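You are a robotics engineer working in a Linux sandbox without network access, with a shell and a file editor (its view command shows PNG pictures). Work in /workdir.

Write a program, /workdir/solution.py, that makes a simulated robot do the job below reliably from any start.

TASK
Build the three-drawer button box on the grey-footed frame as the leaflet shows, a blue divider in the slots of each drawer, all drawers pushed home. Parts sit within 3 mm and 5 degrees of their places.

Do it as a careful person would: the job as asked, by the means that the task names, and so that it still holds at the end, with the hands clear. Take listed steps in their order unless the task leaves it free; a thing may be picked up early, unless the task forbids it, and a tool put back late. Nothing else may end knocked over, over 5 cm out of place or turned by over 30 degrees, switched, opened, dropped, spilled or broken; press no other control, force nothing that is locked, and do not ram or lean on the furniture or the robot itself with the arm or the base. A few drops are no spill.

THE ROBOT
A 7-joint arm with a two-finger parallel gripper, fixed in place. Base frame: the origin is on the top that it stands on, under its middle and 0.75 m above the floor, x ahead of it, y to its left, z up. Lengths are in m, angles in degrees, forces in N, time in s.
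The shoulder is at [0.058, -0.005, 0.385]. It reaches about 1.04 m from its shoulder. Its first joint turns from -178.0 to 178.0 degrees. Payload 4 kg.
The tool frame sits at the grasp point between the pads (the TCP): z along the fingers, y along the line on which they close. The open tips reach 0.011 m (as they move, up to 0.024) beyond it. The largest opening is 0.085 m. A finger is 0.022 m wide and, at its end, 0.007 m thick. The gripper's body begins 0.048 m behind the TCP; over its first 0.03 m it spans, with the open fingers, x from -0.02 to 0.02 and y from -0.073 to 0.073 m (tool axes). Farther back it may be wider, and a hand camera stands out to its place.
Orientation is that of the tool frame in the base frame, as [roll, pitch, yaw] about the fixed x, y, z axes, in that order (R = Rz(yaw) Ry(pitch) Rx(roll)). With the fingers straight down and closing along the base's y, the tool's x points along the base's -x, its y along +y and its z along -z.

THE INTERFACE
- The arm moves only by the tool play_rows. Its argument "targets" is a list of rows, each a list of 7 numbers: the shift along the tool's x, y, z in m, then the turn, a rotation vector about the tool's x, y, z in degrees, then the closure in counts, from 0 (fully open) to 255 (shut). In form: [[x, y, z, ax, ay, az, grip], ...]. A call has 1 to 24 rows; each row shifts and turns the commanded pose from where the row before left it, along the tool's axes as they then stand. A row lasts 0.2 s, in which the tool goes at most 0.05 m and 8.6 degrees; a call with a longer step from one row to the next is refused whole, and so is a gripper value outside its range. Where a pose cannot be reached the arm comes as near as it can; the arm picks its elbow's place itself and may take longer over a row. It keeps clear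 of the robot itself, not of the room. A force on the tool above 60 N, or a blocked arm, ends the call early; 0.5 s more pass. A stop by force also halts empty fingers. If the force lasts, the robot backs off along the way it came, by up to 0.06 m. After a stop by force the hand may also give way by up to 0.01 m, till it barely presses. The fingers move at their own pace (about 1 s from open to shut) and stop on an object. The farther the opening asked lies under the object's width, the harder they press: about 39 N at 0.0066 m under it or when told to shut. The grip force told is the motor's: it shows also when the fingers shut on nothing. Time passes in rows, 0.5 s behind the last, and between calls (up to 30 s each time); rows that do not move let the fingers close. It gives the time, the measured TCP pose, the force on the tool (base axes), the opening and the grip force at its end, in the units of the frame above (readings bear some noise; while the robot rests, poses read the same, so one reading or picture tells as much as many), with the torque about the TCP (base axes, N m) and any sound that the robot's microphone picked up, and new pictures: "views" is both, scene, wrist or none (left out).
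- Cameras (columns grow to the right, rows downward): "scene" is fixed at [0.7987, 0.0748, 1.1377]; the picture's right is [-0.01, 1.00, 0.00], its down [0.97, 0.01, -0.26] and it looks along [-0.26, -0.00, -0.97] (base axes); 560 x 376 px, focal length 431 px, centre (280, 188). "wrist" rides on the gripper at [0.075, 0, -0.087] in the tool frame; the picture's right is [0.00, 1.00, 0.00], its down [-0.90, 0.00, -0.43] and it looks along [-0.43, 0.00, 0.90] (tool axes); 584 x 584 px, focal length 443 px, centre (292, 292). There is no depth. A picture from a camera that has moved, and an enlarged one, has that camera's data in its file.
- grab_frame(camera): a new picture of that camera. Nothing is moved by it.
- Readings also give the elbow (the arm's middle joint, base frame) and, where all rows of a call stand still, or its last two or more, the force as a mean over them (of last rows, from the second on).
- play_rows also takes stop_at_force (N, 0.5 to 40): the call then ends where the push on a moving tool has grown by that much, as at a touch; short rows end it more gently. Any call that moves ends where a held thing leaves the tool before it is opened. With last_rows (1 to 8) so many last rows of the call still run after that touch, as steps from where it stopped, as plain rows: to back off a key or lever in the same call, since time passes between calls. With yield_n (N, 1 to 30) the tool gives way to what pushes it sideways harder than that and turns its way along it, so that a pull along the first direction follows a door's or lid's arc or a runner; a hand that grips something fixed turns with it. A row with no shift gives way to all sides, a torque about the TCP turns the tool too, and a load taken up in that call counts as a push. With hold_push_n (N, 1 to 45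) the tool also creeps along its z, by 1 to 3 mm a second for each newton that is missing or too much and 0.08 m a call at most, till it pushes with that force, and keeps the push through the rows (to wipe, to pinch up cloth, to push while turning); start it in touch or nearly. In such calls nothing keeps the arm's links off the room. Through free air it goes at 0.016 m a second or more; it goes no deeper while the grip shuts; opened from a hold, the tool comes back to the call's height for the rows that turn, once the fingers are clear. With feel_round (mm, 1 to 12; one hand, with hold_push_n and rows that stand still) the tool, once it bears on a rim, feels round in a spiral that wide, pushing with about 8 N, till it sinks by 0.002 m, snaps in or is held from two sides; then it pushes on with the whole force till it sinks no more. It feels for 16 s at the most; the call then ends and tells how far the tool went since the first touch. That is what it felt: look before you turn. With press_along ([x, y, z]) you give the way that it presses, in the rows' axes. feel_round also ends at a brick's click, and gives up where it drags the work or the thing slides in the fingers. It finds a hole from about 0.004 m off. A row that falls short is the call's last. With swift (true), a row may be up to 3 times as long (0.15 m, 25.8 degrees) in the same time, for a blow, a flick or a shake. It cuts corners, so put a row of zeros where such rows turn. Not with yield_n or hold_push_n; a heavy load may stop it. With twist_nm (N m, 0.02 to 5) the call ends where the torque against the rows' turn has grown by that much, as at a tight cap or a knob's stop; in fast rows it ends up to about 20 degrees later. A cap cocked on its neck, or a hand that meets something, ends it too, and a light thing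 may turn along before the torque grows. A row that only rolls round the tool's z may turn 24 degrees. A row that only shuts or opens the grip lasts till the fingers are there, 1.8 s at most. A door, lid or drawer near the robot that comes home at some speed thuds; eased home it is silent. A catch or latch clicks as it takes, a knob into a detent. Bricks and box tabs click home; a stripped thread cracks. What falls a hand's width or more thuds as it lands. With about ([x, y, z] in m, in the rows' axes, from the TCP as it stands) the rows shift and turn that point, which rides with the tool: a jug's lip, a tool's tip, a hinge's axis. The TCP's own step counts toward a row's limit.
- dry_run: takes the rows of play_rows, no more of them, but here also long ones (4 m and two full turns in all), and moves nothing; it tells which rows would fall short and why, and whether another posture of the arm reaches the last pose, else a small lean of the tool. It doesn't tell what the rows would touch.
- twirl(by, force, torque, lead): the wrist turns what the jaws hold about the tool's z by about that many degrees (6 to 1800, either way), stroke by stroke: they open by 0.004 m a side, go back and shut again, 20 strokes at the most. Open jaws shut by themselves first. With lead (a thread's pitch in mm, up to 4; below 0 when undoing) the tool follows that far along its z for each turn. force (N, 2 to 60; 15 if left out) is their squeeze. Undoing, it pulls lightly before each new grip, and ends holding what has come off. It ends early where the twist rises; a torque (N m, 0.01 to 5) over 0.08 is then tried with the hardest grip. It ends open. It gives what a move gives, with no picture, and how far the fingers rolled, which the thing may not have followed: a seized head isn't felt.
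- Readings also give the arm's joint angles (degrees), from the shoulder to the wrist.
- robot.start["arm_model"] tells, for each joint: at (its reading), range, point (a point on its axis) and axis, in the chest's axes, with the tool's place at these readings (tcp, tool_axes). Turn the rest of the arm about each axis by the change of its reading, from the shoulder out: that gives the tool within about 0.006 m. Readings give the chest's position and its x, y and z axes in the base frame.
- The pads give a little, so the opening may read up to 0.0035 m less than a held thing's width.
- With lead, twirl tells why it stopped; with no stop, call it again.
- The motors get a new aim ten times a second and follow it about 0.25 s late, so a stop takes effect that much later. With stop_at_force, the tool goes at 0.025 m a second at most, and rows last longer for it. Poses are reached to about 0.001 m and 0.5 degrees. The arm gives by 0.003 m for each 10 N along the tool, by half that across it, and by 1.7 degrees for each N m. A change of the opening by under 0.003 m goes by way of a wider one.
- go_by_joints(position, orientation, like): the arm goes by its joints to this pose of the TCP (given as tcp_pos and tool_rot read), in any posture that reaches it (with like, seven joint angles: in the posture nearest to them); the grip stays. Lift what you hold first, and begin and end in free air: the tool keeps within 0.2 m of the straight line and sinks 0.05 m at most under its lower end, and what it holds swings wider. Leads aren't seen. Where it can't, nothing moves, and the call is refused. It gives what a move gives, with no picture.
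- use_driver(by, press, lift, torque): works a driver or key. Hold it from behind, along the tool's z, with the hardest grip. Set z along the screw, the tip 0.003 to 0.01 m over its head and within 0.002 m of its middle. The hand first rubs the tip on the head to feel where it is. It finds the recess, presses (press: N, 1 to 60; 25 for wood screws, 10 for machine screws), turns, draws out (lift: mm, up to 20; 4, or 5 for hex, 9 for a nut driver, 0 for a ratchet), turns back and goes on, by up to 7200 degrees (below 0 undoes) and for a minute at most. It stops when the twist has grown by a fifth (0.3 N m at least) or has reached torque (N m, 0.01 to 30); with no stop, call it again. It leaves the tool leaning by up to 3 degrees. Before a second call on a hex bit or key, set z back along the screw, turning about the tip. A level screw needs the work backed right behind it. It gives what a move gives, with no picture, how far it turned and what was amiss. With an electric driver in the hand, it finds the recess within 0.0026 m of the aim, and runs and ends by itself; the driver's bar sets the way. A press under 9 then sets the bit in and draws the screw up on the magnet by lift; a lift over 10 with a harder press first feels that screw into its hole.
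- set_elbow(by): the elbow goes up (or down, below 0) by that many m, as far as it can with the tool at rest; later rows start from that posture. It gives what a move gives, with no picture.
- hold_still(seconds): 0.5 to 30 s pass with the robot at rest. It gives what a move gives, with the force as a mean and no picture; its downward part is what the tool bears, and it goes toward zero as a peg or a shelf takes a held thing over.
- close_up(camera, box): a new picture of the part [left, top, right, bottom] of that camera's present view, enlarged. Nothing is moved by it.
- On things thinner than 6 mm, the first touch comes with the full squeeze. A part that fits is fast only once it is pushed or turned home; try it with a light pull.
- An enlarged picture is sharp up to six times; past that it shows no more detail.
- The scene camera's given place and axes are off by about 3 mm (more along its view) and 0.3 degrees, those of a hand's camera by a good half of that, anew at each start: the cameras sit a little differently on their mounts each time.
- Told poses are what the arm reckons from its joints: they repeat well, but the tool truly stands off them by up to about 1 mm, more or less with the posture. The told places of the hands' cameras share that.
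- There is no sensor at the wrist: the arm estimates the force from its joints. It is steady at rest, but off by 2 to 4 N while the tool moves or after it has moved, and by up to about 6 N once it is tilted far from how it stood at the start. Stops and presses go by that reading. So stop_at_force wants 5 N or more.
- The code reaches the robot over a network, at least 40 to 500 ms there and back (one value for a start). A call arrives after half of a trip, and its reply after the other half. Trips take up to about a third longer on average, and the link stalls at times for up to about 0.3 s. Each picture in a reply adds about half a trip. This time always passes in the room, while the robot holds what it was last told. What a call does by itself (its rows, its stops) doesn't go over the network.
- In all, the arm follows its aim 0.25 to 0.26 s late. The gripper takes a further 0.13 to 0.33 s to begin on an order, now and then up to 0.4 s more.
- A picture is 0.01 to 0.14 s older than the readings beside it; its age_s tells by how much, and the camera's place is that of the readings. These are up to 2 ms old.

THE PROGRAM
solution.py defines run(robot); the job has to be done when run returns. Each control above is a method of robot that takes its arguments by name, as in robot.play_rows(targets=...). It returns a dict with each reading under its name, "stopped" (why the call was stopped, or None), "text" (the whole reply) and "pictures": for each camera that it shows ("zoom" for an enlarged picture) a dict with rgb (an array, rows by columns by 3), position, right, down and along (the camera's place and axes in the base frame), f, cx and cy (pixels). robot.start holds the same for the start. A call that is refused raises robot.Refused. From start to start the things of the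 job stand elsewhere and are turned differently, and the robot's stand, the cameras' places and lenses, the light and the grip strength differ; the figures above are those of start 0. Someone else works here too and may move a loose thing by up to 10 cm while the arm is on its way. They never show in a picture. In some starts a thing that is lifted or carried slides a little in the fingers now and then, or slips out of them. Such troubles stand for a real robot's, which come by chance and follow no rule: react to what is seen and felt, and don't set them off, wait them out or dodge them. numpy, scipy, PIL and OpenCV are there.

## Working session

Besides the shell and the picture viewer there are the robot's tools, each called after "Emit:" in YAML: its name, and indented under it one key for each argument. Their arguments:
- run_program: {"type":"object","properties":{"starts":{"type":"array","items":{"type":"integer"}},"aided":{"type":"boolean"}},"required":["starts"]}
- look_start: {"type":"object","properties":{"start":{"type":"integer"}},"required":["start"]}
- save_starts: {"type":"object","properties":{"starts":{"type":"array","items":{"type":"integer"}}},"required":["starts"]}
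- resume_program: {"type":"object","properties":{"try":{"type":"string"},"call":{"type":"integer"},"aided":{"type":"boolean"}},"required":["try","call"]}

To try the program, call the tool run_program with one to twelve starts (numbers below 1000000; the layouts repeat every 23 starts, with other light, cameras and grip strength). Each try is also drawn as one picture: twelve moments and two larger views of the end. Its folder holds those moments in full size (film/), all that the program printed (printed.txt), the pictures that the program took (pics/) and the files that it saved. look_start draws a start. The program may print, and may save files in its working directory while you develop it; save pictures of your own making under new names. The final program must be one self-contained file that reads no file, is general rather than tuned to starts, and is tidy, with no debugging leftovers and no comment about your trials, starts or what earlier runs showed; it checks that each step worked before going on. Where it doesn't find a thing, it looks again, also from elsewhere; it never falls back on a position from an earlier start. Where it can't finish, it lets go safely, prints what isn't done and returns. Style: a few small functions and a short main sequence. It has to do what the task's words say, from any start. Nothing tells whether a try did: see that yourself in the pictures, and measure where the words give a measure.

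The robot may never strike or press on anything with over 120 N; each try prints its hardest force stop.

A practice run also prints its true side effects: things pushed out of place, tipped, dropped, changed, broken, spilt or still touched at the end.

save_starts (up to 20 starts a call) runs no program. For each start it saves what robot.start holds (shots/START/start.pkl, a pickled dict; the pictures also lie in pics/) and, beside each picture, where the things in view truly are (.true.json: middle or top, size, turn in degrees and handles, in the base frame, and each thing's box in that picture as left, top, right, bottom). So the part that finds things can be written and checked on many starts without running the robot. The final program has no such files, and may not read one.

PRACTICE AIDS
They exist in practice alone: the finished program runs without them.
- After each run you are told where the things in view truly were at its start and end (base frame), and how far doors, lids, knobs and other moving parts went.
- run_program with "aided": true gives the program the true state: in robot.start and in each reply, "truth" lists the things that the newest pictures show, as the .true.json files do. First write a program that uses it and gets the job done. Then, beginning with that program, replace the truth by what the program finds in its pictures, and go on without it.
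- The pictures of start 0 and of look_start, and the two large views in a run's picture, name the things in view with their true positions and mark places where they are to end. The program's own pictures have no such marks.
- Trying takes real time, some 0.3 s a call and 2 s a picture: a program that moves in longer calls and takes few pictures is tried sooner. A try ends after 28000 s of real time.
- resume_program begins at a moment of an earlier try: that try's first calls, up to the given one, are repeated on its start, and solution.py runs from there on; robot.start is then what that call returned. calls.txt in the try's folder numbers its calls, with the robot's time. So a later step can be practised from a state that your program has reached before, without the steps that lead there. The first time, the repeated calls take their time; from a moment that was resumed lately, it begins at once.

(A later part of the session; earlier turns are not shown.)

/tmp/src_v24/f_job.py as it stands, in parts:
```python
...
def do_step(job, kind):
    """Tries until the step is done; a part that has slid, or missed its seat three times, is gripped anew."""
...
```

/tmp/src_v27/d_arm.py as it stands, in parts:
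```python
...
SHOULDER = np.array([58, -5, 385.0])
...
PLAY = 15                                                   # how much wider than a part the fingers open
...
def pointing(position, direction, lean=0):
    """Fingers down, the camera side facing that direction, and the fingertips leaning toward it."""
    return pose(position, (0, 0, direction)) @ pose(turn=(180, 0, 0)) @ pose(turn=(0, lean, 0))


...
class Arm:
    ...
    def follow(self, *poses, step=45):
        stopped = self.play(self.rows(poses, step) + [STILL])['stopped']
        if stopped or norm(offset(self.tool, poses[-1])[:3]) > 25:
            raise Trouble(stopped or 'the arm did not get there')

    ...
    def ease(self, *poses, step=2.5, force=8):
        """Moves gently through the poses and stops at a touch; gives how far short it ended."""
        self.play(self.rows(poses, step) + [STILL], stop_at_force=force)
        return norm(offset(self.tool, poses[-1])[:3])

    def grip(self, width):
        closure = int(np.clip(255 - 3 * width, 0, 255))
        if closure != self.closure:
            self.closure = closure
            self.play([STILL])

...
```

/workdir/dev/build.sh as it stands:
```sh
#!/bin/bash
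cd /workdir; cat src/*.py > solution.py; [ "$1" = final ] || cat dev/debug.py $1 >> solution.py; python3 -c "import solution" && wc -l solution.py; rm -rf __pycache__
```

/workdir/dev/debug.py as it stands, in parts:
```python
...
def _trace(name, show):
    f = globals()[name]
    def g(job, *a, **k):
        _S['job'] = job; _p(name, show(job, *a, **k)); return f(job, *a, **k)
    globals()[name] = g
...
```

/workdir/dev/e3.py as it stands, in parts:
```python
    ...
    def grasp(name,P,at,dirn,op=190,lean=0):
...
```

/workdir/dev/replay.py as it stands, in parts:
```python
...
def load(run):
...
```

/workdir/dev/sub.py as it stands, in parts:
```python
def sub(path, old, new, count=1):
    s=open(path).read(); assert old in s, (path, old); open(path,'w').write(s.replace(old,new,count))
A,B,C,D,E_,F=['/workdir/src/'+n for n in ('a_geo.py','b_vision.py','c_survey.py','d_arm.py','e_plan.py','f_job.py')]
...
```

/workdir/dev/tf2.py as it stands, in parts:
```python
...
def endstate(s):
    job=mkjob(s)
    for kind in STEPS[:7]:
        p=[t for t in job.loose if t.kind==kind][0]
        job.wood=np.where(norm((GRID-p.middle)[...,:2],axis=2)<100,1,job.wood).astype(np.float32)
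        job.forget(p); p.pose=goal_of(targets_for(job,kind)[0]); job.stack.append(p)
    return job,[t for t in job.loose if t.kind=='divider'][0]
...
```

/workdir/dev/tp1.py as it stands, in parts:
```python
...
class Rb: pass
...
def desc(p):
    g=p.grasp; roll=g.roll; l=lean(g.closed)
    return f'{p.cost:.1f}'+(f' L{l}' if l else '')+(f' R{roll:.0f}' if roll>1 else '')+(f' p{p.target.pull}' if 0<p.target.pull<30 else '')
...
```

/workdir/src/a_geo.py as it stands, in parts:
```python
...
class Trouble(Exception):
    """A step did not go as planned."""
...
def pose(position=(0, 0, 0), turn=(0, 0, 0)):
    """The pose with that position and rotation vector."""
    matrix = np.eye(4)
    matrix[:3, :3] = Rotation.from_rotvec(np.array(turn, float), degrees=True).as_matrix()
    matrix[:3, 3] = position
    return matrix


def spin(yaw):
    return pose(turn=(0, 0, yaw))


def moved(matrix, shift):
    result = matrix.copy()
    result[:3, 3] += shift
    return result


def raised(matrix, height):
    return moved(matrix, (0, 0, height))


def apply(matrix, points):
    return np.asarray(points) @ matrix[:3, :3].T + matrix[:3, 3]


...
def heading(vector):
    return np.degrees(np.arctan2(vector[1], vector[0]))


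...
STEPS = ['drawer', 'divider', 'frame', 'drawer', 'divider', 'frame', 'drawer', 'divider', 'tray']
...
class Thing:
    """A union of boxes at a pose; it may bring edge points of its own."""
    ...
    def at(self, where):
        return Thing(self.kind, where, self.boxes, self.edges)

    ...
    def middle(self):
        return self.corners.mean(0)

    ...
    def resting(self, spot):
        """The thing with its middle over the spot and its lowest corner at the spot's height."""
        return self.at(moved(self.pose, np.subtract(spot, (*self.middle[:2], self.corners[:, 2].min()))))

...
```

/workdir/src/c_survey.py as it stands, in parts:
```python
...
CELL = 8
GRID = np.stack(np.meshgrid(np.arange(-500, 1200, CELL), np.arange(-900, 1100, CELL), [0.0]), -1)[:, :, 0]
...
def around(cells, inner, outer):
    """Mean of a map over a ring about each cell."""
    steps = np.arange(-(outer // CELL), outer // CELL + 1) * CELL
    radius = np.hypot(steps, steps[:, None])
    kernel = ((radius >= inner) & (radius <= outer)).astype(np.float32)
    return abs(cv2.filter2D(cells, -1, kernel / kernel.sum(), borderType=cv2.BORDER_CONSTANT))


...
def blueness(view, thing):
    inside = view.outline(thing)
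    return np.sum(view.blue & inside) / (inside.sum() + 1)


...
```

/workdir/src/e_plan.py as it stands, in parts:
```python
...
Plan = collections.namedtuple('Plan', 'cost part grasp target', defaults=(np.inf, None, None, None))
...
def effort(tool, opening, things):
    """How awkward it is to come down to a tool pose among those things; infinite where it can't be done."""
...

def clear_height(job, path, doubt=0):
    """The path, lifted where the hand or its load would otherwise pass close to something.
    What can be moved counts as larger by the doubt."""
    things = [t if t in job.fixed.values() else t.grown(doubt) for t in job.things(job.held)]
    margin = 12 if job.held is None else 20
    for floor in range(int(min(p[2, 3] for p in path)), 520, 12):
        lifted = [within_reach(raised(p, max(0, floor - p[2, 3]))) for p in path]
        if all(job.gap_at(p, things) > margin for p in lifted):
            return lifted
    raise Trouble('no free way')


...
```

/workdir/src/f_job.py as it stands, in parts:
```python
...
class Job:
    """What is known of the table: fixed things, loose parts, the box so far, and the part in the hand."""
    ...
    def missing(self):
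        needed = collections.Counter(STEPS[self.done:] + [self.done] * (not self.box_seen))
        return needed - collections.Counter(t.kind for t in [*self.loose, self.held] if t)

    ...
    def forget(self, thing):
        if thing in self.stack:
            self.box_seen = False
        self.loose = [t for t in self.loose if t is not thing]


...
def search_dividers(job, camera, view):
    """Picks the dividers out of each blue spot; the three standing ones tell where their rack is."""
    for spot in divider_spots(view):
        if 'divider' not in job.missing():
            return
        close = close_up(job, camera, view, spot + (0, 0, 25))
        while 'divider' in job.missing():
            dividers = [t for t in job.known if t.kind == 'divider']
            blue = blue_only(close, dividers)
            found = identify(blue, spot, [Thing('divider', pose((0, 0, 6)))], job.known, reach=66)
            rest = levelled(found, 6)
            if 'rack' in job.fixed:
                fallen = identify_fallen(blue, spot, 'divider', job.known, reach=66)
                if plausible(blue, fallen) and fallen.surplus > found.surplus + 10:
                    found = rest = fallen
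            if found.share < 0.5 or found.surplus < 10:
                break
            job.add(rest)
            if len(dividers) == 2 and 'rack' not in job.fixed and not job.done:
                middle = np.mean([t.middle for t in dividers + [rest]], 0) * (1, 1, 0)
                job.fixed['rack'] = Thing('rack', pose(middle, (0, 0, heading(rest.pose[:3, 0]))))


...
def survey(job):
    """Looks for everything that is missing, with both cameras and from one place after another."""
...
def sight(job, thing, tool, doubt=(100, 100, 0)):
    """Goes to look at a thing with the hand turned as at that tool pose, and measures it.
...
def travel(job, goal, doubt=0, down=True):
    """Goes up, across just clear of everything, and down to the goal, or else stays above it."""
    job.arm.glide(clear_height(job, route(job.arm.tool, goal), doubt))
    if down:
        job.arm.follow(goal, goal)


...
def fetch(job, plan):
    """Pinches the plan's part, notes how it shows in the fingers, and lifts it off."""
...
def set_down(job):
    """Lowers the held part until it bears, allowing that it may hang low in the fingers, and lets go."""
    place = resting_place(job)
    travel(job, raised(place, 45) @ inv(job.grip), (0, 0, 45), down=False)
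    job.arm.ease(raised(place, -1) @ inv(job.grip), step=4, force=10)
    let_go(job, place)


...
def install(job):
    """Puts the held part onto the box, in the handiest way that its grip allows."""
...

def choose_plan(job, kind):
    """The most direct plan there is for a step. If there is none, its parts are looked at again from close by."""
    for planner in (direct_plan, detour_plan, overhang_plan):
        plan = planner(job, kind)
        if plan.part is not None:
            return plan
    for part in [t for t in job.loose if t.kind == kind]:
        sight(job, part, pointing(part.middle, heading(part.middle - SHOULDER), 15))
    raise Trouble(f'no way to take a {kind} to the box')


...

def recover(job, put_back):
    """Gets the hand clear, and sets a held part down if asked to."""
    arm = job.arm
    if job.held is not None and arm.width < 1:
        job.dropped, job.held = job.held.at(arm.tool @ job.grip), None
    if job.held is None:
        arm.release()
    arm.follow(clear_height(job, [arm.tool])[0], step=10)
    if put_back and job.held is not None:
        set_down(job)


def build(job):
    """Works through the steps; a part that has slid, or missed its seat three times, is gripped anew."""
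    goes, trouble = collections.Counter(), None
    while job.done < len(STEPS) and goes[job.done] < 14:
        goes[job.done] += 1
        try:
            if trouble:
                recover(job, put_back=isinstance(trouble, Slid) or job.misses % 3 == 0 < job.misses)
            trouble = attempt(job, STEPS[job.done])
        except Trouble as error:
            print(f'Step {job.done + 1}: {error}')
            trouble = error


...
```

```bash
cd /workdir && cat dev/debug.py dev/sab.py dev/sab.json dev/sum.sh dev/sub.py dev/tf2.py dev/replay.py dev/load.py; ls runs | tail -20; ls runs/029* 
```

```text
# ================= DEBUG LAYER (development builds only) =================
import pickle as _pk, time as _tm, sys as _sy
np.set_printoptions(suppress=True, precision=1, linewidth=200)
_S = {'n': 0, 'clock': 0, 'calls': 0, 't0': _tm.time(), 'log': [], 'job': None}
def _p(*a): print(f"[{_S['clock']:6.1f} c{_S['calls']}]", *a)
def _ps(T):
    return f"{T[:3,3]} yaw {heading(T[:3,0]):.2f} tilt {np.degrees(T[2,0]):.2f},{np.degrees(T[2,1]):.2f}"
class _Proxy:
    def __init__(s, r): s._r = r; s.start = r.start; s.Refused = r.Refused
    def __getattr__(s, name):
        f = getattr(s._r, name)
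        def g(**kw):
            _S['calls'] += 1
            try: r = f(**kw)
            except s.Refused as e:
                _p('REFUSED', name, str(e)[:200]); _S['log'].append((name, kw, e.args)); raise
            _S['log'].append((name, kw, r)); _S['clock'] = r.get('clock', _S['clock']); _S['last'] = r
            if r.get('stopped'): _p('   STOP', r['stopped'][:60], r.get('force'), r.get('tcp_pos'), r.get('joint angles'))
            extra = [l for l in r['text'].split('\n') if any(w in l.lower() for w in ('sound', 'heard', 'thud', 'click', 'short', 'leant', 'out of reach')) and name != 'set_elbow']
            if name == 'set_elbow': _p('   elbow', r['joint angles'])
            if extra: _p('   TEXT', extra)
            return r
        return g
_view0 = Arm.view
def _view(self, camera, box=None):
    v = _view0(self, camera, box); r = _S['last']['pictures']
    _S['n'] += 1; v.n = _S['n']; v.canvas = cv2.resize((r['zoom'] if box else r[camera])['rgb'][..., ::-1], None, fx=1.5, fy=1.5, interpolation=cv2.INTER_CUBIC)
    if not _S.get('quiet'): cv2.imwrite(f'v{v.n:03d}.jpg', v.canvas)
    return v
Arm.view = _view
def _draw(view, t, others):
    px, nm, _ = view.sight(t, pose(), others)
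    if len(px) and not _S.get('quiet'):
        miss, c = view.nearest_edges(px, nm, 2)
        for p, ok in zip(px, (abs(miss) < 1) & (c > 0.015)):
            cv2.circle(view.canvas, tuple(np.round((p * 1.5 + .25) * 4).astype(int)), 4, (0, 255, 0) if ok else (0, 0, 255), -1, cv2.LINE_AA, 2)
        cv2.imwrite(f'v{view.n:03d}.jpg', view.canvas)
    return len(px)
_locate0, _identify0 = locate, identify
def locate(view, thing, reach, others=(), slack=RESTING, pivot=None):
    t = _locate0(view, thing, reach, others, slack, pivot)
    who = _sy._getframe(1).f_code.co_name
    if who not in ('__init__', 'identify', 'slid_box', 'in_hand', '<listcomp>', '<genexpr>', 'refresh_drawer', 'settled') and (t.share > 0 or who != 'refresh'):
        n = _draw(view, t, others) if who != 'refresh' or t.share > GOOD else t.count
        if who != 'refresh' or n > 60 and (thing in _S['job'].stack or norm(offset(thing.pose, t.pose)[:3]) > 7 and t.share > GOOD):
            d = offset(thing.pose, t.pose) if pivot is None else offset(pivot, t.pose @ inv(thing.pose) @ pivot)
            _p(f'   v{view.n} {who} {t.kind} share {t.share:.2f} n {n:.0f} d {d[:3]} {np.round(d[3:],2).tolist()}', _ps(t.pose) if who != 'look' else '')
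    return t
def identify(view, spot, rests, others=(), reach=30):
    t = _identify0(view, spot, rests, others, reach); n = _draw(view, t, others)
    _p(f'   v{view.n} identify {t.kind} share {t.share:.2f} surplus {t.surplus:.0f} blue {blueness(view, t):.2f} n {n}', _ps(t.pose)); return t
_in_hand0 = in_hand
def in_hand(view, held, tool, others):
    try: t = _in_hand0(view, held, tool, others)
    except Slid:
        _draw(view, held, others); _p(f'   v{view.n} in_hand {held.kind} TOO FAR'); raise
    n = _draw(view, t, others); d = offset(tool, t.pose @ inv(held.pose) @ tool)
    _p(f'   v{view.n} in_hand {t.kind} share {t.share:.2f} n {n} d {d[:3]} {np.round(d[3:],2).tolist()}', 'SLID' if abs(d[[0,2,4]]).max() > .2 else '', strip_marks(view, tool) if t.kind == 'divider' else ''); return t
_ease0 = Arm.ease
def _ease(self, *a, **k):
    goal = a[-1]; d0 = offset(self.tool, goal); r = _ease0(self, *a, **k)
    d = offset(self.tool, goal); _p(f"   ease {norm(d0[:3]):.0f} left {goal[:3,3]-self.tool[:3,3]} {d[3:]} F {_S['last']['force']}"); return r
Arm.ease = _ease
def _trace(name, show):
    f = globals()[name]
    def g(job, *a, **k):
        _S['job'] = job; _p(name, show(job, *a, **k)); return f(job, *a, **k)
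    globals()[name] = g
_trace('fetch', lambda j, p: f"{p.part.kind} {_ps(p.part.pose)} at {p.grasp.closed[:3,3]} down {(p.part.pose @ p.grasp.opened)[:3,2]} roll {p.grasp.roll} w {p.grasp.width} dip {p.grasp.dip} cost {p.cost:.1f} joints {j.arm.joints}" + (f' DETOUR to {_ps(goal_of(p.target))}' if p.target.host not in j.stack else ''))
_trace('insert', lambda j, t: f"{j.held.kind} pull {t.pull} misses {j.misses} w {j.arm.width:.1f} joints {j.arm.joints}")
_trace('let_go', lambda j, w: f"{_ps(w)} joints {j.arm.joints} ideal {posture(j.arm.tool)}")
_trace('survey', lambda j: dict(j.missing()))
_trace('park', lambda j, *a: a)
_trace('set_down', lambda j: f'w {j.arm.width:.1f}')
_trace('recover', lambda j, put_back: f'put_back {put_back} w {j.arm.width:.1f}')
_settled0 = settled
def settled(view, thing, others):
    _p(f'   v{view.n} free {thing.kind} share {thing.share:.2f} surplus {thing.surplus:.0f} mid {thing.middle} up {np.round(thing.pose[2,:3],2).tolist()}')
    t = _settled0(view, thing, others); n = _draw(view, t, ())
    _p(f'   v{view.n} fallen {t.kind} share {t.share:.2f} surplus {t.surplus:.0f} blue {blueness(view, t):.2f} mid {t.middle} low {t.corners[:,2].min():.1f} up {np.round(t.pose[2,:3],2).tolist()}'); return t
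_err0 = Thing.error
def _err(self, where):
    e = _err0(self, where); d = offset(where, self.pose); who = _sy._getframe(1).f_code.co_name
    if who not in ('<lambda>', 'in_hand', 'look', 'slid_box', 'slid_divider'): _p(f'   {who} error {self.kind} {e:.1f} {d[:3]} {d[3:]}')
    return e
Thing.error = _err
_attempt0 = attempt
def attempt(job, kind):
    _S['job'] = job
    if job.held is None and job.stack:
        st = {k: v for k, v in vars(job).items() if k not in ('arm', 'plan', 'rests')}
        def raw(t): return (t.kind, t.pose, t.boxes)
        st.update(loose=[raw(t) for t in job.loose], stack=[raw(t) for t in job.stack], fixed={k: raw(t) for k, t in job.fixed.items()}, dropped=job.dropped and raw(job.dropped))
        _pk.dump((st, job.arm.mount, job.arm.closure, job.arm.lens, job.arm.robot.start['pictures']['scene']), open(f"state{_S['calls']}.pkl", 'wb'))
    _p('attempt', job.done, kind)
    return _attempt0(job, kind)
_run0 = run
def run(robot):
    try: _run0(_Proxy(robot))
    finally:
        _p('END real', round(_tm.time() - _S['t0']), 'done', _S['job'].done if _S['job'] else None)
        if not _S.get('quiet'): _pk.dump((robot.start, _S['log']), open('log.pkl', 'wb'))

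# ---- practice only: lets go of chosen parts on the way, to exercise the search and the pick-up of fallen parts
import json as _js
_glide0 = Arm.glide
def _glide(self, path):
    job = _S['job']
    if 'drops' not in _S:
        spec = _js.load(open('/workdir/dev/sab.json'))
        rng = np.random.default_rng(int(self.robot.start['pictures']['scene']['rgb'].sum()) + spec.get('seed', 0))
        _S['drops'] = {int(s): [int(rng.integers(*spec['rows'][STEPS[s] != 'divider'])) for _ in range(spec.get('repeat', 1))] for group, n in spec['groups'] for s in rng.choice(group, n, replace=False)}
        _p('LET-GO PLAN', _S['drops'])
    if job and job.held is not None and job.plan.target.host in job.stack and _S['drops'].get(job.done):
        n = _S['drops'][job.done].pop(); rows = self.rows([path[0], *path], 45); rows = rows[:min(n, len(rows) - 3)]
        t = [[*map(float, r / [1000, 1000, 1000, 1, 1, 1]), 255 if k < len(rows) - 3 else 225] for k, r in enumerate(rows)]
        self.note(self.robot.play_rows(targets=t)); self.play([STILL])
        _p('LET GO ON PURPOSE', job.held.kind, self.tool[:3, 3]); raise Trouble('let go on purpose')
    _glide0(self, path)
Arm.glide = _glide
{"groups":[[[7],1]],"rows":[[6,15],[7,18]],"repeat":3}
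#!/bin/bash
# summary of runs: dev/sum.sh 022
for d in /workdir/runs/$1_*; do echo "== $(basename $d) $(grep END $d/printed.txt | cut -c1-80) elbows $(grep -c '   elbow' $d/printed.txt)"; grep -h "^Step\|LET GO\|^Not done\|DETOUR\|REFUSED\|leant\|out of reach\|Traceback\|Error" $d/printed.txt | sed 's/ joints.*DETOUR/ DETOUR/; s/; the commanded.*//' | cut -c1-230; done
def sub(path, old, new, count=1):
    s=open(path).read(); assert old in s, (path, old); open(path,'w').write(s.replace(old,new,count))
A,B,C,D,E_,F=['/workdir/src/'+n for n in ('a_geo.py','b_vision.py','c_survey.py','d_arm.py','e_plan.py','f_job.py')]
G='/workdir/dev/debug.py'
"""Offline: can a flat divider near the rack be planned for, with the box built up to the last divider?"""
exec(open('/workdir/dev/tp1.py').read().split("if __name__")[0])
def endstate(s):
    job=mkjob(s)
    for kind in STEPS[:7]:
        p=[t for t in job.loose if t.kind==kind][0]
        job.wood=np.where(norm((GRID-p.middle)[...,:2],axis=2)<100,1,job.wood).astype(np.float32)
        job.forget(p); p.pose=goal_of(targets_for(job,kind)[0]); job.stack.append(p)
    return job,[t for t in job.loose if t.kind=='divider'][0]
def chain(job,d):
    out=[]
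    for _ in range(5):
        for pl in (direct_plan,detour_plan,overhang_plan):
            p=pl(job,'divider')
            if p.part is not None: break
        else: return out+['NONE']
        out.append(pl.__name__[:3]+('S' if p.grasp.dip else 'W' if p.grasp.width>3 else '')+' '+desc(p))
        if pl is direct_plan: return out
        p.part.pose=raised(p.target.seat,-3.5*(pl is overhang_plan))
    return out+['LOOP']
if __name__=='__main__':
  for s in map(int,sys.argv[1:]):
    job,d=endstate(s); rack=job.fixed['rack']; rng=np.random.default_rng(s); t0=time.time()
    for k in range(4):
        while True:
            xy=rng.uniform(-1,1,2)*((55,35) if k<2 else (130,110)); yaw=rng.normal(0,25)+180*rng.integers(2)
            d.pose=rack.pose@d.at(spin(yaw)@pose(turn=(0,rng.choice([90,-90]),0))).resting((*xy,18*(k<2))).pose
            if k<2 or d.gap(job.things(d))>1: break
        print(s,f'r {norm((d.middle-SHOULDER)[:2]):.0f} z {d.middle[2]:.0f}',' | '.join(chain(job,d)),f'{time.time()-t0:.1f}s'); t0=time.time()
"""Replays the survey offline on the pictures of an earlier run."""
import pickle, sys
exec(open('/workdir/dev/load.py').read())
def load(run):
    start, log = pickle.load(open(f'/workdir/runs/{run}/log.pkl','rb'))
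    views=[]; arm=None
    class R: pass
    last=start; rb=R(); rb.start=start; arm=Arm(rb); mount=arm.mount
    for name,kw,r in log:
        if isinstance(r,dict) and 'tcp_pos' in r: last=r
        if isinstance(r,dict) and r.get('pictures'):
            for k,p in r['pictures'].items():
                r=last
                cam = kw.get('camera',k)
                tool = pose(1000*np.array(r['tcp_pos'])); tool[:3,:3]=Rotation.from_euler('xyz',r['tool_rot'],degrees=True).as_matrix()
                where = tool@mount
                if cam=='scene':
                    where = pose(1000*np.asarray(p['position'])); where[:3,:3]=Rotation.from_matrix(np.array([p['right'],p['down'],p['along']]).T).as_matrix()
                views.append((p,where,tool,1000*r['gripper_width'],cam,arm.levels[cam]))
    return start, log, views
def getview(views,n):
    p,where,tool,w,cam,lv=views[n-1]; v=View(p,where,[hand(tool,w)],lv); v.rgb=p['rgb']; v.tool=tool; v.width=w; return v
def draw(v,things,name,others=()):
    c=cv2.resize(v.rgb[...,::-1],None,fx=1.5,fy=1.5,interpolation=cv2.INTER_CUBIC)
    for t in things:
        px,nm,_=v.sight(t,pose(),others)
        if len(px)==0: continue
        miss,ct=v.nearest_edges(px,nm,2)
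        for p,ok in zip(px,(abs(miss)<1)&(ct>0.015)):
            cv2.circle(c,tuple(np.round((p*1.5+.25)*4).astype(int)),4,(0,255,0) if ok else (0,0,255),-1,cv2.LINE_AA,2)
    cv2.imwrite(name,c)
def ps(T): return f"{T[:3,3]} yaw {heading(T[:3,0]):.2f} tilt {np.degrees(T[2,0]):.2f},{np.degrees(T[2,1]):.2f}"
np.set_printoptions(suppress=True, precision=1, linewidth=200)
def fileview(path):
    j=json.load(open(path+'.json')); rgb=cv2.imread(path+'.png')[...,::-1].copy(); j['rgb']=rgb
    where = pose(1000*np.asarray(j['position'])); where[:3,:3]=Rotation.from_matrix(np.array([j['right'],j['down'],j['along']]).T).as_matrix()
    tool=where@inv(MOUNT); v=View(j,where,[hand(tool,3)]); v.rgb=rgb; v.tool=tool; return v
def plot(series,lo,hi,h=200,sx=2):
    c=np.full((h,len(series[0])*sx,3),255,np.uint8)
    for y in np.arange(np.ceil(lo*5)/5,hi,0.2): cv2.line(c,(0,int((hi-y)/(hi-lo)*h)),(c.shape[1],int((hi-y)/(hi-lo)*h)),(0,0,0) if abs(y)<1e-6 else (225,225,225))
    for x in range(0,len(series[0]),50): cv2.line(c,(x*sx,0),(x*sx,h),(225,225,225))
    for s,col in zip(series,[(255,0,0),(0,0,255),(0,160,0),(0,140,255)]):
        cv2.polylines(c,[np.c_[np.arange(len(s))*sx,(hi-np.array(s))/(hi-lo)*h].astype(np.int32)],False,col)
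    return c
import glob,pickle,json,time,sys
for _f in sorted(glob.glob('/workdir/src/*.py')): exec(compile(open(_f).read(),_f,'exec'))
np.set_printoptions(suppress=True,precision=1,linewidth=200)
KN={'grey-footed drawer frame':'base','white drawer frame':'frame','white top tray':'tray','frosted drawer':'drawer','blue divider':'divider'}
023_start15
023_start16
023_start6
023_start7
024_start17
024_start18
024_start19
024_start20
024_start21
024_start22
025_start5
026_start5
027_start17
027_start20
027_start6
027_start7
028_start17
028_start7
029_start17
029_start7
runs/029_start17:
calls.txt
film
film.png
log.pkl
pics
printed.txt
solution.py
state113.pkl
state137.pkl
state164.pkl
state193.pkl
state209.pkl
state220.pkl
state230.pkl
state240.pkl
state248.pkl
state256.pkl
state266.pkl
state276.pkl
state286.pkl
state294.pkl
state302.pkl
state312.pkl
state320.pkl
state36.pkl
state60.pkl
state87.pkl
v001.jpg
v002.jpg
v003.jpg
v004.jpg
v005.jpg
v006.jpg
v007.jpg
v008.jpg
v009.jpg
v010.jpg
v011.jpg
v012.jpg
v013.jpg
v014.jpg
v015.jpg
v016.jpg
v017.jpg
v018.jpg
v019.jpg
v020.jpg
v021.jpg
v022.jpg
v023.jpg
v024.jpg
v025.jpg
v026.jpg
v027.jpg
v028.jpg
v029.jpg
v030.jpg
v031.jpg
v032.jpg
v033.jpg
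v034.jpg
v035.jpg
v036.jpg
v037.jpg
v038.jpg
v039.jpg
v040.jpg
v041.jpg
v042.jpg
v043.jpg
v044.jpg
v045.jpg
v046.jpg
v047.jpg
v048.jpg
v049.jpg
v050.jpg
v051.jpg
v052.jpg
v053.jpg
v054.jpg
v055.jpg
v056.jpg
v057.jpg
v058.jpg
v059.jpg
v060.jpg
v061.jpg
v062.jpg
v063.jpg
v064.jpg
v065.jpg
v066.jpg
v067.jpg
v068.jpg
v069.jpg
v070.jpg
v071.jpg
v072.jpg
v073.jpg
v074.jpg
v075.jpg
v076.jpg
v077.jpg
v078.jpg
v079.jpg
v080.jpg
v081.jpg
v082.jpg
v083.jpg
v084.jpg
v085.jpg
v086.jpg
v087.jpg
v088.jpg
v089.jpg
v090.jpg
v091.jpg
v092.jpg
v093.jpg
v094.jpg
v095.jpg
v096.jpg
v097.jpg
v098.jpg
v099.jpg
v100.jpg
v101.jpg
v102.jpg
v103.jpg
v104.jpg

runs/029_start7:
calls.txt
film
film.png
log.pkl
pics
printed.txt
solution.py
state125.pkl
state149.pkl
state174.pkl
state203.pkl
state216.pkl
state231.pkl
state246.pkl
state254.pkl
state258.pkl
state262.pkl
state266.pkl
state270.pkl
state274.pkl
state278.pkl
state282.pkl
state286.pkl
state290.pkl
state43.pkl
state70.pkl
state96.pkl
v001.jpg
v002.jpg
v003.jpg
v004.jpg
v005.jpg
v006.jpg
v007.jpg
v008.jpg
v009.jpg
v010.jpg
v011.jpg
v012.jpg
v013.jpg
v014.jpg
v015.jpg
v016.jpg
v017.jpg
v018.jpg
v019.jpg
v020.jpg
v021.jpg
v022.jpg
v023.jpg
v024.jpg
v025.jpg
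v026.jpg
v027.jpg
v028.jpg
v029.jpg
v030.jpg
v031.jpg
v032.jpg
v033.jpg
v034.jpg
v035.jpg
v036.jpg
v037.jpg
v038.jpg
v039.jpg
v040.jpg
v041.jpg
v042.jpg
v043.jpg
v044.jpg
v045.jpg
v046.jpg
v047.jpg
v048.jpg
v049.jpg
v050.jpg
v051.jpg
v052.jpg
v053.jpg
v054.jpg
v055.jpg
v056.jpg
v057.jpg
v058.jpg
v059.jpg
v060.jpg
v061.jpg
v062.jpg
v063.jpg
v064.jpg
v065.jpg
v066.jpg
v067.jpg
v068.jpg
v069.jpg
v070.jpg
```

```bash
cd /workdir && cp -r src /tmp/src_v29 && cat > /tmp/e1.py <<'EOF'
exec(open('/workdir/dev/sub.py').read())
sub(E_, '''def clear_height(job''', '''def drag_for(job, part):
    """Where shut fingertips press on a lying divider, and a shift to where its edges can be pinched."""
    things, bare = job.things(part), GRID[around(job.wood, 0, 56) > 0.9]

    def shift_cost(shift):
        end = (part.middle + shift) * (1, 1, 0)
        gap = min(part.at(moved(raised(part.pose, 4), shift * k / 6)).gap(things) for k in range(1, 7))
        pinches = [pointing(end + (0, 0, 18), heading(part.pose[:3, 1]) + turn) for turn in (0, 180)]
        free = gap > 0 and norm(bare - end, axis=1).min() < CELL
        return min(effort(tool, 38 + PLAY, things) for tool in pinches) + norm(shift) / 40 if free else np.inf

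    def press_cost(tool):
        return max(effort(moved(raised(tool, 4), shift * k / 2), 3, things) for k in range(3))

    shift = min((apply(spin(yaw), (way, 0, 0)) for yaw in range(0, 360, 30) for way in (40, 80, 130, 200)), key=shift_cost)
    press = min((pointing(apply(part.pose, (0, y, 19)), yaw, lean) @ pose((11 * np.sign(lean), 0, -25.5))
                 for y in (0, 35, -35) for lean in (0, 20, -20, 40, -40) for yaw in range(0, 360, 45)), key=press_cost)
    if shift_cost(shift) + press_cost(press) == np.inf:
        raise Trouble('the divider is out of reach')
    return press, shift


def clear_height(job''')
sub(F, '''def choose_plan(job, kind):
    """The most direct plan there is for a step. If there is none, its parts are looked at again from close by."""
    for planner in (direct_plan, detour_plan, overhang_plan):
        plan = planner(job, kind)
        if plan.part is not None:
            return plan
    for part in [t for t in job.loose if t.kind == kind]:
        sight(job, part, pointing(part.middle, heading(part.middle - SHOULDER), 15))
    raise Trouble(f'no way to take a {kind} to the box')
''', '''def drag(job, part):
    """Draws a lying divider into the open with the shut fingertips."""
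    arm, (press, shift) = job.arm, drag_for(job, part)
    travel(job, raised(press, 20), down=False)
    arm.grip(0)
    arm.ease(raised(press, -20), step=5)
    arm.follow(moved(raised(arm.tool, -3), shift), step=15)


def choose_plan(job, kind):
    """The most direct plan there is for a step. If there is none, its parts are to be looked for anew,
    and a fallen divider is first drawn out of its corner."""
    for planner in (direct_plan, detour_plan, overhang_plan):
        plan = planner(job, kind)
        if plan.part is not None:
            return plan
    for part in [t for t in job.loose if t.kind == kind]:
        job.forget(part)
        if kind == 'divider' and not part.upright:
            drag(job, part)
    raise Trouble(f'no way to take a {kind} to the box')
''')
sub(F, '''            if found.share < 0.5 or found.surplus < 10:''', '''            if found.share < 0.5 or found.surplus < 10 or blueness(blue, found) < 0.2:''')
sub(G, "_trace('park', lambda j, *a: a)", "_trace('park', lambda j, *a: a)\n_trace('drag', lambda j, t: f'{t.middle} up {t.pose[2,:3]} along {heading(t.pose[:3,1]):.0f}')")
EOF
python3 /tmp/e1.py && cat dev/tp1.py | head -60; tail -40 runs/029_start7/printed.txt | cut -c1-220; cat dev/xr.py
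```

```text
exec(open('dev/load.py').read())
class Rb: pass
def mkjob(s):
    d=pickle.load(open(f'shots/{s}/start.pkl','rb')); rb=Rb(); rb.start=d
    job=Job(rb); p=d['pictures']['scene']
    w=pose(1000*np.asarray(p['position'])); w[:3,:3]=Rotation.from_matrix(np.array([p['right'],p['down'],p['along']]).T).as_matrix()
    v=View(p,w); job.fixed['leaflet']=find_leaflet(v).grown(8); job.wood=table_maps(v,0)[0]
    for t in json.load(open(f'shots/{s}/pics/000_scene.true.json'))['things']:
        k=KN.get(t['name'])
        if not k: continue
        P=pose((t['centre'][0]*1000,t['centre'][1]*1000,0),(0,0,t['yaw']))@pose({'base':(0,-2,8),'drawer':(0,9,0),'divider':(0,0,6)}.get(k,(0,0,0)))
        if k=='base': job.stack=[Thing(k,P)]; job.box_seen=True
        else: job.loose.append(Thing(k,P))
    dv=[t for t in job.loose if t.kind=='divider']
    job.fixed['rack']=Thing('rack',raised(dv[1].pose,-6))
    job.fixed['wall']=wall_behind(job.fixed['leaflet'],job.fixed['rack'])
    return job
def lean(g): return round(np.degrees(np.arcsin(g[2,0])))
def desc(p):
    g=p.grasp; roll=g.roll; l=lean(g.closed)
    return f'{p.cost:.1f}'+(f' L{l}' if l else '')+(f' R{roll:.0f}' if roll>1 else '')+(f' p{p.target.pull}' if 0<p.target.pull<30 else '')
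def sim(job):
    out=[]
    for kind in STEPS:
        p=direct_plan(job,kind); pre=''
        if p.cost==np.inf:
            q=detour_plan(job,kind)
            if q.cost<np.inf:
                pre=f'[move {q.part.kind} {desc(q)} to {q.target.seat[:2,3]}] '; q.part.pose=q.target.seat; p=direct_plan(job,kind)
        if p.cost==np.inf: p=Plan(0,[t for t in job.loose if t.kind==kind][0],None,targets_for(job,kind)[0]); out.append(f'{kind[:3]} ***NONE***')
        else: out.append(f'{pre}{kind[:3]} {desc(p)}')
        cell=norm((GRID-p.part.middle)[...,:2],axis=2)<100; job.wood=np.where(cell,1,job.wood).astype(np.float32)
        job.forget(p.part); p.part.pose=goal_of(p.target); job.stack.append(p.part)
    return out
if __name__=='__main__':
    t0=time.time(); print({k:len(grasps(k)) for k in WALLS},time.time()-t0)
    for s in map(int,sys.argv[1:]):
        job=mkjob(s); t0=time.time()
        print(s,' | '.join(sim(job)),f'{time.time()-t0:.1f}s')
Step 8: no way to take a divider to the box
[ 499.3 c269] recover put_back False w 18.0
[ 500.8 c270] attempt 7 divider
[ 509.3 c273]    v65 sight divider share 0.95 n 199 d [-0.1 -0.1 -0. ] [0.01, 0.09, 0.02] [442.8 131.2   2.5] yaw -128.83 tilt -57.30,0.06
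[ 509.3 c273]    v65 free divider share 0.95 surplus 100 mid [449.9 148.8   2.3] up [-1.0, 0.0, -0.04]
[ 509.3 c273]    v65 fallen divider share 0.94 surplus 98 blue 0.96 mid [449.9 148.8   2.6] low 1.0 up [-1.0, -0.0, 0.0]
Step 8: no way to take a divider to the box
[ 509.3 c273] recover put_back False w 18.0
[ 510.8 c274] attempt 7 divider
[ 519.3 c277]    v66 sight divider share 0.97 n 200 d [ 0.2 -0.2  0.2] [-0.01, -0.08, -0.04] [456.7 166.3   2.4] yaw -137.30 tilt -57.30,-0.08
[ 519.3 c277]    v66 free divider share 0.96 surplus 102 mid [449.6 148.6   2.2] up [-1.0, -0.0, 0.03]
[ 519.3 c277]    v66 fallen divider share 0.97 surplus 105 blue 0.96 mid [449.4 148.9   3.2] low 1.6 up [-1.0, 0.0, -0.0]
Step 8: no way to take a divider to the box
[ 519.3 c277] recover put_back False w 18.0
[ 520.8 c278] attempt 7 divider
[ 529.8 c281]    v67 sight divider share 0.94 n 199 d [ 0.5 -0.4 -0.1] [0.02, 0.12, 0.04] [442.7 131.    2.7] yaw -143.42 tilt -57.30,0.10
[ 529.8 c281]    v67 free divider share 0.94 surplus 99 mid [449.8 148.6   2.4] up [-1.0, 0.0, -0.05]
[ 529.8 c281]    v67 fallen divider share 0.94 surplus 98 blue 0.97 mid [449.8 148.6   2.7] low 1.1 up [-1.0, -0.0, 0.0]
Step 8: no way to take a divider to the box
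[ 529.8 c281] recover put_back False w 18.0
[ 531.4 c282] attempt 7 divider
[ 540.5 c285]    v68 sight divider share 0.96 n 200 d [ 0.2 -0.1 -0.1] [0.05, -0.08, -0.03] [456.9 166.4   2.5] yaw -135.98 tilt -57.30,-0.09
[ 540.5 c285]    v68 free divider share 0.96 surplus 102 mid [449.8 148.7   2.5] up [-1.0, -0.01, 0.03]
[ 540.5 c285]    v68 fallen divider share 0.97 surplus 104 blue 0.96 mid [449.6 148.9   3. ] low 1.4 up [-1.0, -0.0, 0.0]
Step 8: no way to take a divider to the box
[ 540.5 c285] recover put_back False w 18.0
[ 542.1 c286] attempt 7 divider
[ 551.3 c289]    v69 sight divider share 0.96 n 200 d [0.4 0.3 0.2] [-0.06, -0.09, -0.04] [456.9 166.2   2.6] yaw -150.00 tilt -57.30,-0.12
[ 551.3 c289]    v69 free divider share 0.96 surplus 102 mid [449.8 148.5   2.3] up [-1.0, -0.0, 0.04]
[ 551.3 c289]    v69 fallen divider share 0.96 surplus 103 blue 0.96 mid [449.8 148.6   2.5] low 1.0 up [-1.0, -0.0, 0.0]
Step 8: no way to take a divider to the box
[ 551.3 c289] recover put_back False w 18.0
[ 552.9 c290] attempt 7 divider
[ 562.0 c293]    v70 sight divider share 0.97 n 200 d [ 0.2 -0.3  0. ] [0.03, -0.09, -0.05] [456.6 166.3   2.4] yaw -137.22 tilt -57.30,-0.09
[ 562.0 c293]    v70 free divider share 0.96 surplus 104 mid [449.5 148.6   2.3] up [-1.0, -0.01, 0.03]
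[ 562.0 c293]    v70 fallen divider share 0.97 surplus 105 blue 0.97 mid [449.5 148.7   2.4] low 0.8 up [-1.0, 0.0, -0.0]
Step 8: no way to take a divider to the box
[ 562.0 c293] recover put_back True w 18.0
Not done: divider, tray
[ 564.9 c295] END real 662 done 7

# ---- practice only: goes on from a resumed moment
import json as _js
def run(robot):
    spec = _js.load(open('/workdir/dev/resume.json'))
    first = _pk.load(open(f"/workdir/runs/{spec['run']}/log.pkl", 'rb'))[0]
    r = _Proxy(robot); now = robot.start; r.start = first
    job = Job(r); job.arm.note(now); job.arm.closure = spec.get('closure', 255); _S['job'] = job; _S['last'] = now
    if 'state' in spec:
        st, _, job.arm.closure, _, _ = _pk.load(open(f"/workdir/runs/{spec['run']}/state{spec['state']}.pkl", 'rb'))
        st.update(loose=[Thing(*t) for t in st['loose']], stack=[Thing(*t) for t in st['stack']], fixed={k: Thing(*t) for k, t in st['fixed'].items()}, dropped=st['dropped'] and Thing(*st['dropped']))
        vars(job).update(st)
    else:
        x, y, yaw = spec['base']
        job.stack = [Thing(k, pose()) for k in ['base', *STEPS[:spec['done']]]]; job.box_seen = True
        job.move(job.stack[0], pose((x, y, 8), (0, 0, yaw)))
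        x, y, yaw = spec['rack']; job.fixed['rack'] = Thing('rack', pose((x, y, 0), (0, 0, yaw)))
    try:
        if 'pre' in spec: exec(spec['pre'], globals(), {'job': job, 'arm': job.arm})
        recover(job, False)
        for kind in STEPS[job.done:spec.get('until', 9)]:
            if not do_step(job, kind): print('Not done'); break
        job.arm.follow(within_reach(raised(job.arm.tool, 100)))
    finally:
        _p('END real', round(_tm.time() - _S['t0']), 'done', job.done)
        _pk.dump((first, _S['log']), open('log.pkl', 'wb'))
```

```bash
cd /workdir && cat > /tmp/e2.py <<'EOF'
exec(open('/workdir/dev/sub.py').read())
s=open(F).read()
a=s.index('def choose_plan(job, kind):'); b=s.index('def recover(job')
s=s[:a]+'''def make_way(job, kind):
    """Has the parts that can't be taken looked for anew, and first draws a fallen divider out of its corner."""
    print(f'No {kind} can be taken as things lie')
    for part in [t for t in job.loose if t.kind == kind]:
        job.forget(part)
        if kind == 'divider' and not part.upright:
            drag(job, part)


def attempt(job, kind):
    """One go at a step of the leaflet: its part is put in, or something is moved to make that possible."""
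    if job.missing():
        survey(job)
    if not job.box_seen or 'rack' not in job.fixed:
        raise Trouble('the grey-footed frame or the rack is not to be seen')
    if job.held is None:
        plan = choose_plan(job, kind)
        if plan.part is None:
            return make_way(job, kind)
        fetch(job, plan)
    if job.plan.target.host is not None and job.held.kind == kind:
        install(job)
    else:
        set_down(job)


'''+s[b:]
open(F,'w').write(s)
sub(E_, 'def drag_for(job', '''def choose_plan(job, kind):
    """The most direct plan there is for a step."""
    plans = (planner(job, kind) for planner in (direct_plan, detour_plan, overhang_plan))
    return next((plan for plan in plans if plan.part is not None), Plan())


def drag_for(job''')
EOF
python3 /tmp/e2.py; cat > dev/tf3.py <<'EOF'
"""Offline: plan chains (with drags) from saved states or for random flat dividers."""
exec(open('/workdir/dev/tf2.py').read().split("if __name__")[0])
def fromstate(run,n):
    start,_=pickle.load(open(f'/workdir/runs/{run}/log.pkl','rb')); rb=Rb(); rb.start=start; job=Job(rb)
    st=pickle.load(open(f'/workdir/runs/{run}/state{n}.pkl','rb'))[0]
    st.update(loose=[Thing(*t) for t in st['loose']], stack=[Thing(*t) for t in st['stack']], fixed={k: Thing(*t) for k, t in st['fixed'].items()}, dropped=st['dropped'] and Thing(*st['dropped']))
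    vars(job).update(st); return job
def chain2(job,d):
    out=[]
    for _ in range(6):
        p=choose_plan(job,'divider')
        if p.part is None:
            try: press,shift=drag_for(job,d)
            except Trouble: return out+['NONE']
            out.append(f'drag {shift[:2]} lean {np.degrees(np.arccos(-press[2,2])):.0f}'); d.pose=d.resting((d.middle+shift)*(1,1,0)).pose; continue
        out.append(('S' if p.grasp.dip else 'W' if p.grasp.width>3 else p.part.kind)+' '+desc(p))
        if p.target.host is not None: return out
        p.part.pose=raised(p.target.seat,-3.5*(p.grasp.width>3))
    return out+['LOOP']
if __name__=='__main__':
  if '_' in sys.argv[1]:
    job=fromstate(sys.argv[1],sys.argv[2]); d=[t for t in job.loose if t.kind=='divider'][0]; t0=time.time(); print(d.middle, chain2(job,d),time.time()-t0)
  else:
   for s in map(int,sys.argv[1:]):
    job,d=endstate(s); rack=job.fixed['rack']; rng=np.random.default_rng(s); t0=time.time()
    for k in range(4):
        while True:
            if k<1: xy=rng.uniform(-1,1,2)*(55,35)
            elif k<2: xy=rng.uniform(-1,1,2)*(130,110)
            else: xy=apply(inv(rack.pose),rack.middle+rng.uniform(.1,1)*(job.stack[0].middle-rack.middle)+rng.normal(0,50,3))[:2]
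            yaw=rng.normal(0,25+40*(k>1))+180*rng.integers(2)
            d.pose=rack.pose@d.at(spin(yaw)@pose(turn=(0,rng.choice([90,-90]),0))).resting((*xy,18*(k<1))).pose
            if k<1 or d.gap(job.things(d))>1: break
        print(s,f'r {norm((d.middle-SHOULDER)[:2]):.0f} z {d.middle[2]:.0f}',' | '.join(chain2(job,d)),f'{time.time()-t0:.1f}s',flush=True); t0=time.time()
EOF
python3 dev/tf3.py 029_start7 266; python3 dev/tf3.py 029_start17 220;  (timeout 500 python3 dev/tf3.py 0 1 2 3 4 5 6 7 8 9 10 > /tmp/o1.txt 2>&1 & timeout 500 python3 dev/tf3.py 11 12 13 14 15 16 17 18 19 20 21 22 > /tmp/o2.txt 2>&1; wait); cat /tmp/o1.txt /tmp/o2.txt
```

```text
Traceback (most recent call last):
  File "/workdir/dev/tf3.py", line 2, in <module>
    exec(open('/workdir/dev/tf2.py').read().split("if __name__")[0])
    ~~~~^^^^^^^^^^^^^^^^^^^^^^^^^^^^^^^^^^^^^^^^^^^^^^^^^^^^^^^^^^^^
  File "<string>", line 2
    exec(open('/workdir/dev/tp1.py').read().split("
                                                  ^
SyntaxError: unterminated string literal (detected at line 2)
Traceback (most recent call last):
  File "/workdir/dev/tf3.py", line 2, in <module>
    exec(open('/workdir/dev/tf2.py').read().split("if __name__")[0])
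    ~~~~^^^^^^^^^^^^^^^^^^^^^^^^^^^^^^^^^^^^^^^^^^^^^^^^^^^^^^^^^^^^
  File "<string>", line 2
    exec(open('/workdir/dev/tp1.py').read().split("
                                                  ^
SyntaxError: unterminated string literal (detected at line 2)Traceback (most recent call last):
  File "/workdir/dev/tf3.py", line 2, in <module>
    exec(open('/workdir/dev/tf2.py').read().split("if __name__")[0])
    ~~~~^^^^^^^^^^^^^^^^^^^^^^^^^^^^^^^^^^^^^^^^^^^^^^^^^^^^^^^^^^^^
  File "<string>", line 2
    exec(open('/workdir/dev/tp1.py').read().split("
                                                  ^
SyntaxError: unterminated string literal (detected at line 2)
Traceback (most recent call last):
  File "/workdir/dev/tf3.py", line 2, in <module>
    exec(open('/workdir/dev/tf2.py').read().split("if __name__")[0])
    ~~~~^^^^^^^^^^^^^^^^^^^^^^^^^^^^^^^^^^^^^^^^^^^^^^^^^^^^^^^^^^^^
  File "<string>", line 2
    exec(open('/workdir/dev/tp1.py').read().split("
                                                  ^
SyntaxError: unterminated string literal (detected at line 2)
```

```bash
cd /workdir && sed -i '2s/.*/exec(open("\/workdir\/dev\/tf2.py").read().rsplit("if __name__",1)[0])/' dev/tf3.py
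python3 dev/tf3.py 029_start7 266; python3 dev/tf3.py 029_start17 220;  (timeout 500 python3 dev/tf3.py 0 1 2 3 4 5 6 7 8 9 10 > /tmp/o1.txt 2>&1 & timeout 500 python3 dev/tf3.py 11 12 13 14 15 16 17 18 19 20 21 22 > /tmp/o2.txt 2>&1; wait); cat /tmp/o1.txt /tmp/o2.txt
```

```text
[449.8 148.7   2.5] ['drag [34.6 20. ] lean 20', 'W 9.9', 'S 8.2'] 12.054872512817383
0 r 599 z 20 W 12.0 | S 9.3 L15 4.7s
0 r 643 z 2 W 10.9 | S 9.3 L15 4.0s
0 r 498 z 2 drag [ 0. 40.] lean 0 | W 10.8 | S 9.3 L15 9.6s
0 r 492 z 2 drag [-20.   34.6] lean 0 | W 10.9 | S 9.3 L15 9.8s
1 r 693 z 20 W 12.9 | S 9.3 L15 4.6s
1 r 702 z 2 W 12.5 | S 9.3 L15 4.4s
1 r 557 z 2 W 11.1 | S 9.3 L15 4.3s
1 r 488 z 2 W 16.4 | S 11.5 L-30 4.9s
2 r 606 z 20 W 11.0 | S 8.2 4.7s
2 r 738 z 2 drag [-40.   0.] lean 20 | W 11.6 | S 8.2 8.6s
2 r 550 z 2 W 9.8 | S 8.2 4.2s
2 r 525 z 2 W 15.1 | S 8.2 5.1s
3 r 772 z 20 drag [-69.3 -40. ] lean 20 | drag [-40.   0.] lean 20 | W 22.7 | S 15.3 L30 13.6s
3 r 678 z 2 W 23.9 | S 15.3 L30 4.6s
3 r 565 z 2 W 19.4 | S 15.3 L30 5.0s
3 r 608 z 2 W 24.0 | S 15.3 L30 4.7s
4 r 723 z 20 W 13.1 | S 9.4 L15 4.5s
4 r 768 z 2 drag [-112.6   65. ] lean 20 | W 14.5 | S 9.4 L15 8.6s
4 r 512 z 2 W 10.8 | S 9.4 L15 4.0s
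4 r 537 z 2 W 10.8 | S 9.4 L15 4.6s
5 r 704 z 20 S 12.1 0.3s
5 r 572 z 2 W 9.8 | S 8.2 4.9s
5 r 489 z 2 W 9.8 | S 8.2 4.9s
5 r 534 z 2 W 9.8 | S 8.2 4.4s
6 r 683 z 20 W 13.1 | S 10.5 L-30 4.3s
6 r 795 z 2 W 17.3 | S 10.5 L-30 4.3s
6 r 525 z 2 W 11.8 | S 10.5 L-30 4.6s
6 r 511 z 2 W 12.6 | S 10.5 L-30 4.7s
7 r 671 z 20 S 11.0 0.3s
7 r 786 z 2 W 12.1 | S 8.2 4.5s
7 r 520 z 2 W 9.8 | S 8.2 4.7s
7 r 469 z 2 W 9.8 | S 8.2 4.3s
8 r 240 z 20 W 12.1 | S 8.2 4.0s
8 r 327 z 2 W 12.2 | S 8.2 4.9s
8 r 362 z 2 W 10.9 | S 8.2 4.8s
8 r 427 z 2 W 10.9 | S 8.2 4.7s
9 r 770 z 20 W 16.5 | S 8.2 4.7s
9 r 613 z 2 W 9.8 | S 8.2 4.3s
9 r 772 z 2 drag [ -0. -80.] lean 20 | W 11.0 | S 8.2 8.4s
9 r 609 z 2 W 9.8 | S 8.2 3.9s
10 r 730 z 20 drag [ -0. -80.] lean 20 | W 11.4 | S 9.3 L-15 8.8s
10 r 766 z 2 NONE 4.1s
10 r 504 z 2 W 10.8 | S 9.3 L-15 4.7s
10 r 522 z 2 W 10.8 | S 9.3 L-15 4.6s
11 r 285 z 20 S 11.1 0.6s
11 r 295 z 2 W 11.0 | S 8.2 4.8s
11 r 357 z 2 W 12.1 | S 8.2 4.9s
11 r 368 z 2 W 10.6 | S 8.2 4.6s
12 r 644 z 20 W 11.0 | S 8.2 4.5s
12 r 762 z 2 NONE 3.9s
12 r 583 z 2 W 9.8 | S 8.2 3.8s
12 r 526 z 2 W 10.6 | S 8.2 4.3s
13 r 710 z 20 W 14.2 | S 10.5 L-30 4.6s
13 r 766 z 2 drag [-69.3 -40. ] lean 20 | W 12.2 | S 10.5 L-30 8.8s
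13 r 508 z 2 W 11.8 | S 10.5 L-30 4.6s
13 r 485 z 2 W 11.9 | S 10.5 L-30 4.2s
14 r 716 z 20 W 13.5 | S 9.3 L-15 4.3s
14 r 755 z 2 W 13.1 | S 9.3 L-15 4.2s
14 r 515 z 2 W 10.8 | S 9.3 L-15 4.5s
14 r 621 z 2 drag [40.  0.] lean 0 | W 10.8 | S 9.3 L-15 9.9s
15 r 692 z 20 W 11.5 | S 8.3 4.7s
15 r 587 z 2 W 9.8 | S 8.3 4.5s
15 r 576 z 2 W 9.8 | S 8.3 4.1s
15 r 529 z 2 W 9.8 | S 8.3 4.8s
16 r 254 z 20 W 16.2 | S 10.5 L-30 4.2s
16 r 333 z 2 W 11.4 | S 8.2 4.0s
16 r 401 z 2 drag [-34.6  20. ] lean 40 | W 10.9 | S 8.2 10.5s
16 r 389 z 2 W 11.6 | S 8.2 4.7s
17 r 255 z 20 W 15.9 | S 11.5 L-30 4.0s
17 r 325 z 2 W 11.4 | S 8.2 3.8s
17 r 375 z 2 W 10.9 | S 8.2 4.8s
17 r 397 z 2 drag [ 0. 80.] lean 0 | W 11.4 | S 8.2 9.0s
18 r 663 z 20 W 13.4 | S 13.6 L15 4.7s
18 r 793 z 2 NONE 3.9s
18 r 552 z 2 W 12.8 | S 11.5 L-30 4.0s
18 r 578 z 2 W 12.9 | S 13.6 L15 4.7s
19 r 661 z 20 S 14.4 0.2s
19 r 594 z 2 W 9.8 | S 9.0 4.6s
19 r 381 z 2 W 9.8 | S 9.0 5.1s
19 r 416 z 2 W 11.7 | S 9.0 5.2s
20 r 656 z 20 W 13.4 | S 12.3 L30 4.4s
20 r 792 z 2 drag [  -0. -130.] lean 40 | W 12.2 | S 12.3 L30 8.3s
20 r 537 z 2 W 13.7 | S 12.3 L30 4.9s
20 r 575 z 2 drag [40.  0.] lean 0 | W 16.1 | S 12.3 L30 9.4s
21 r 231 z 20 W 12.9 | S 8.2 4.1s
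21 r 152 z 2 NONE 4.4s
21 r 388 z 2 W 10.9 | S 8.2 4.8s
21 r 440 z 2 W 10.9 | S 8.2 4.9s
22 r 671 z 20 W 11.0 | S 8.2 4.6s
22 r 564 z 2 W 9.8 | S 8.2 4.6s
22 r 576 z 2 W 9.8 | S 8.2 4.4s
22 r 522 z 2 W 9.8 | S 8.2 4.1sTraceback (most recent call last):
  File "/workdir/dev/tf3.py", line 22, in <module>
    job=fromstate(sys.argv[1],sys.argv[2]); d=[t for t in job.loose if t.kind=='divider'][0]; t0=time.time(); print(d.middle, chain2(job,d),time.time()-t0)
                                              ~~~~~~~~~~~~~~~~~~~~~~~~~~~~~~~~~~~~~~~~~~~^^^
IndexError: list index out of range
```

```bash
cd /workdir && python3 - <<'EOF'
exec(open('/workdir/dev/sub.py').read())
sub('/workdir/dev/xr.py','''        for kind in STEPS[job.done:spec.get('until', 9)]:
            if not do_step(job, kind): print('Not done'); break
''','''        build(job)
''')
EOF
grep -n "attempt 7\|LET GO" runs/029_start7/printed.txt | head; grep -n "attempt 7\|LET GO" runs/029_start17/printed.txt | head -5
echo '{"run":"029_start7","state":258,"pre":"[job.forget(t) for t in list(job.loose) if t.kind==\"divider\"]"}' > dev/resume.json; dev/build.sh dev/xr.py
```

```text
153:[ 366.9 c203] attempt 7 divider
160:[ 389.1 c214] LET GO ON PURPOSE divider [515.3 242.1 234.2]
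163:[ 391.3 c216] attempt 7 divider
174:[ 413.7 c229] LET GO ON PURPOSE divider [504.6 253.7 239.7]
177:[ 415.9 c231] attempt 7 divider
188:[ 439.5 c244] LET GO ON PURPOSE divider [465.  117.5 240.2]
191:[ 442.0 c246] attempt 7 divider
201:[ 460.0 c254] attempt 7 divider
207:[ 470.3 c258] attempt 7 divider
213:[ 480.5 c262] attempt 7 divider
149:[ 341.2 c193] attempt 7 divider
158:[ 365.7 c207] LET GO ON PURPOSE divider [193.7 236.4 242. ]
161:[ 367.9 c209] attempt 7 divider
177:[ 388.7 c220] attempt 7 divider
190:[ 406.1 c230] attempt 7 divider
1519 solution.py
```

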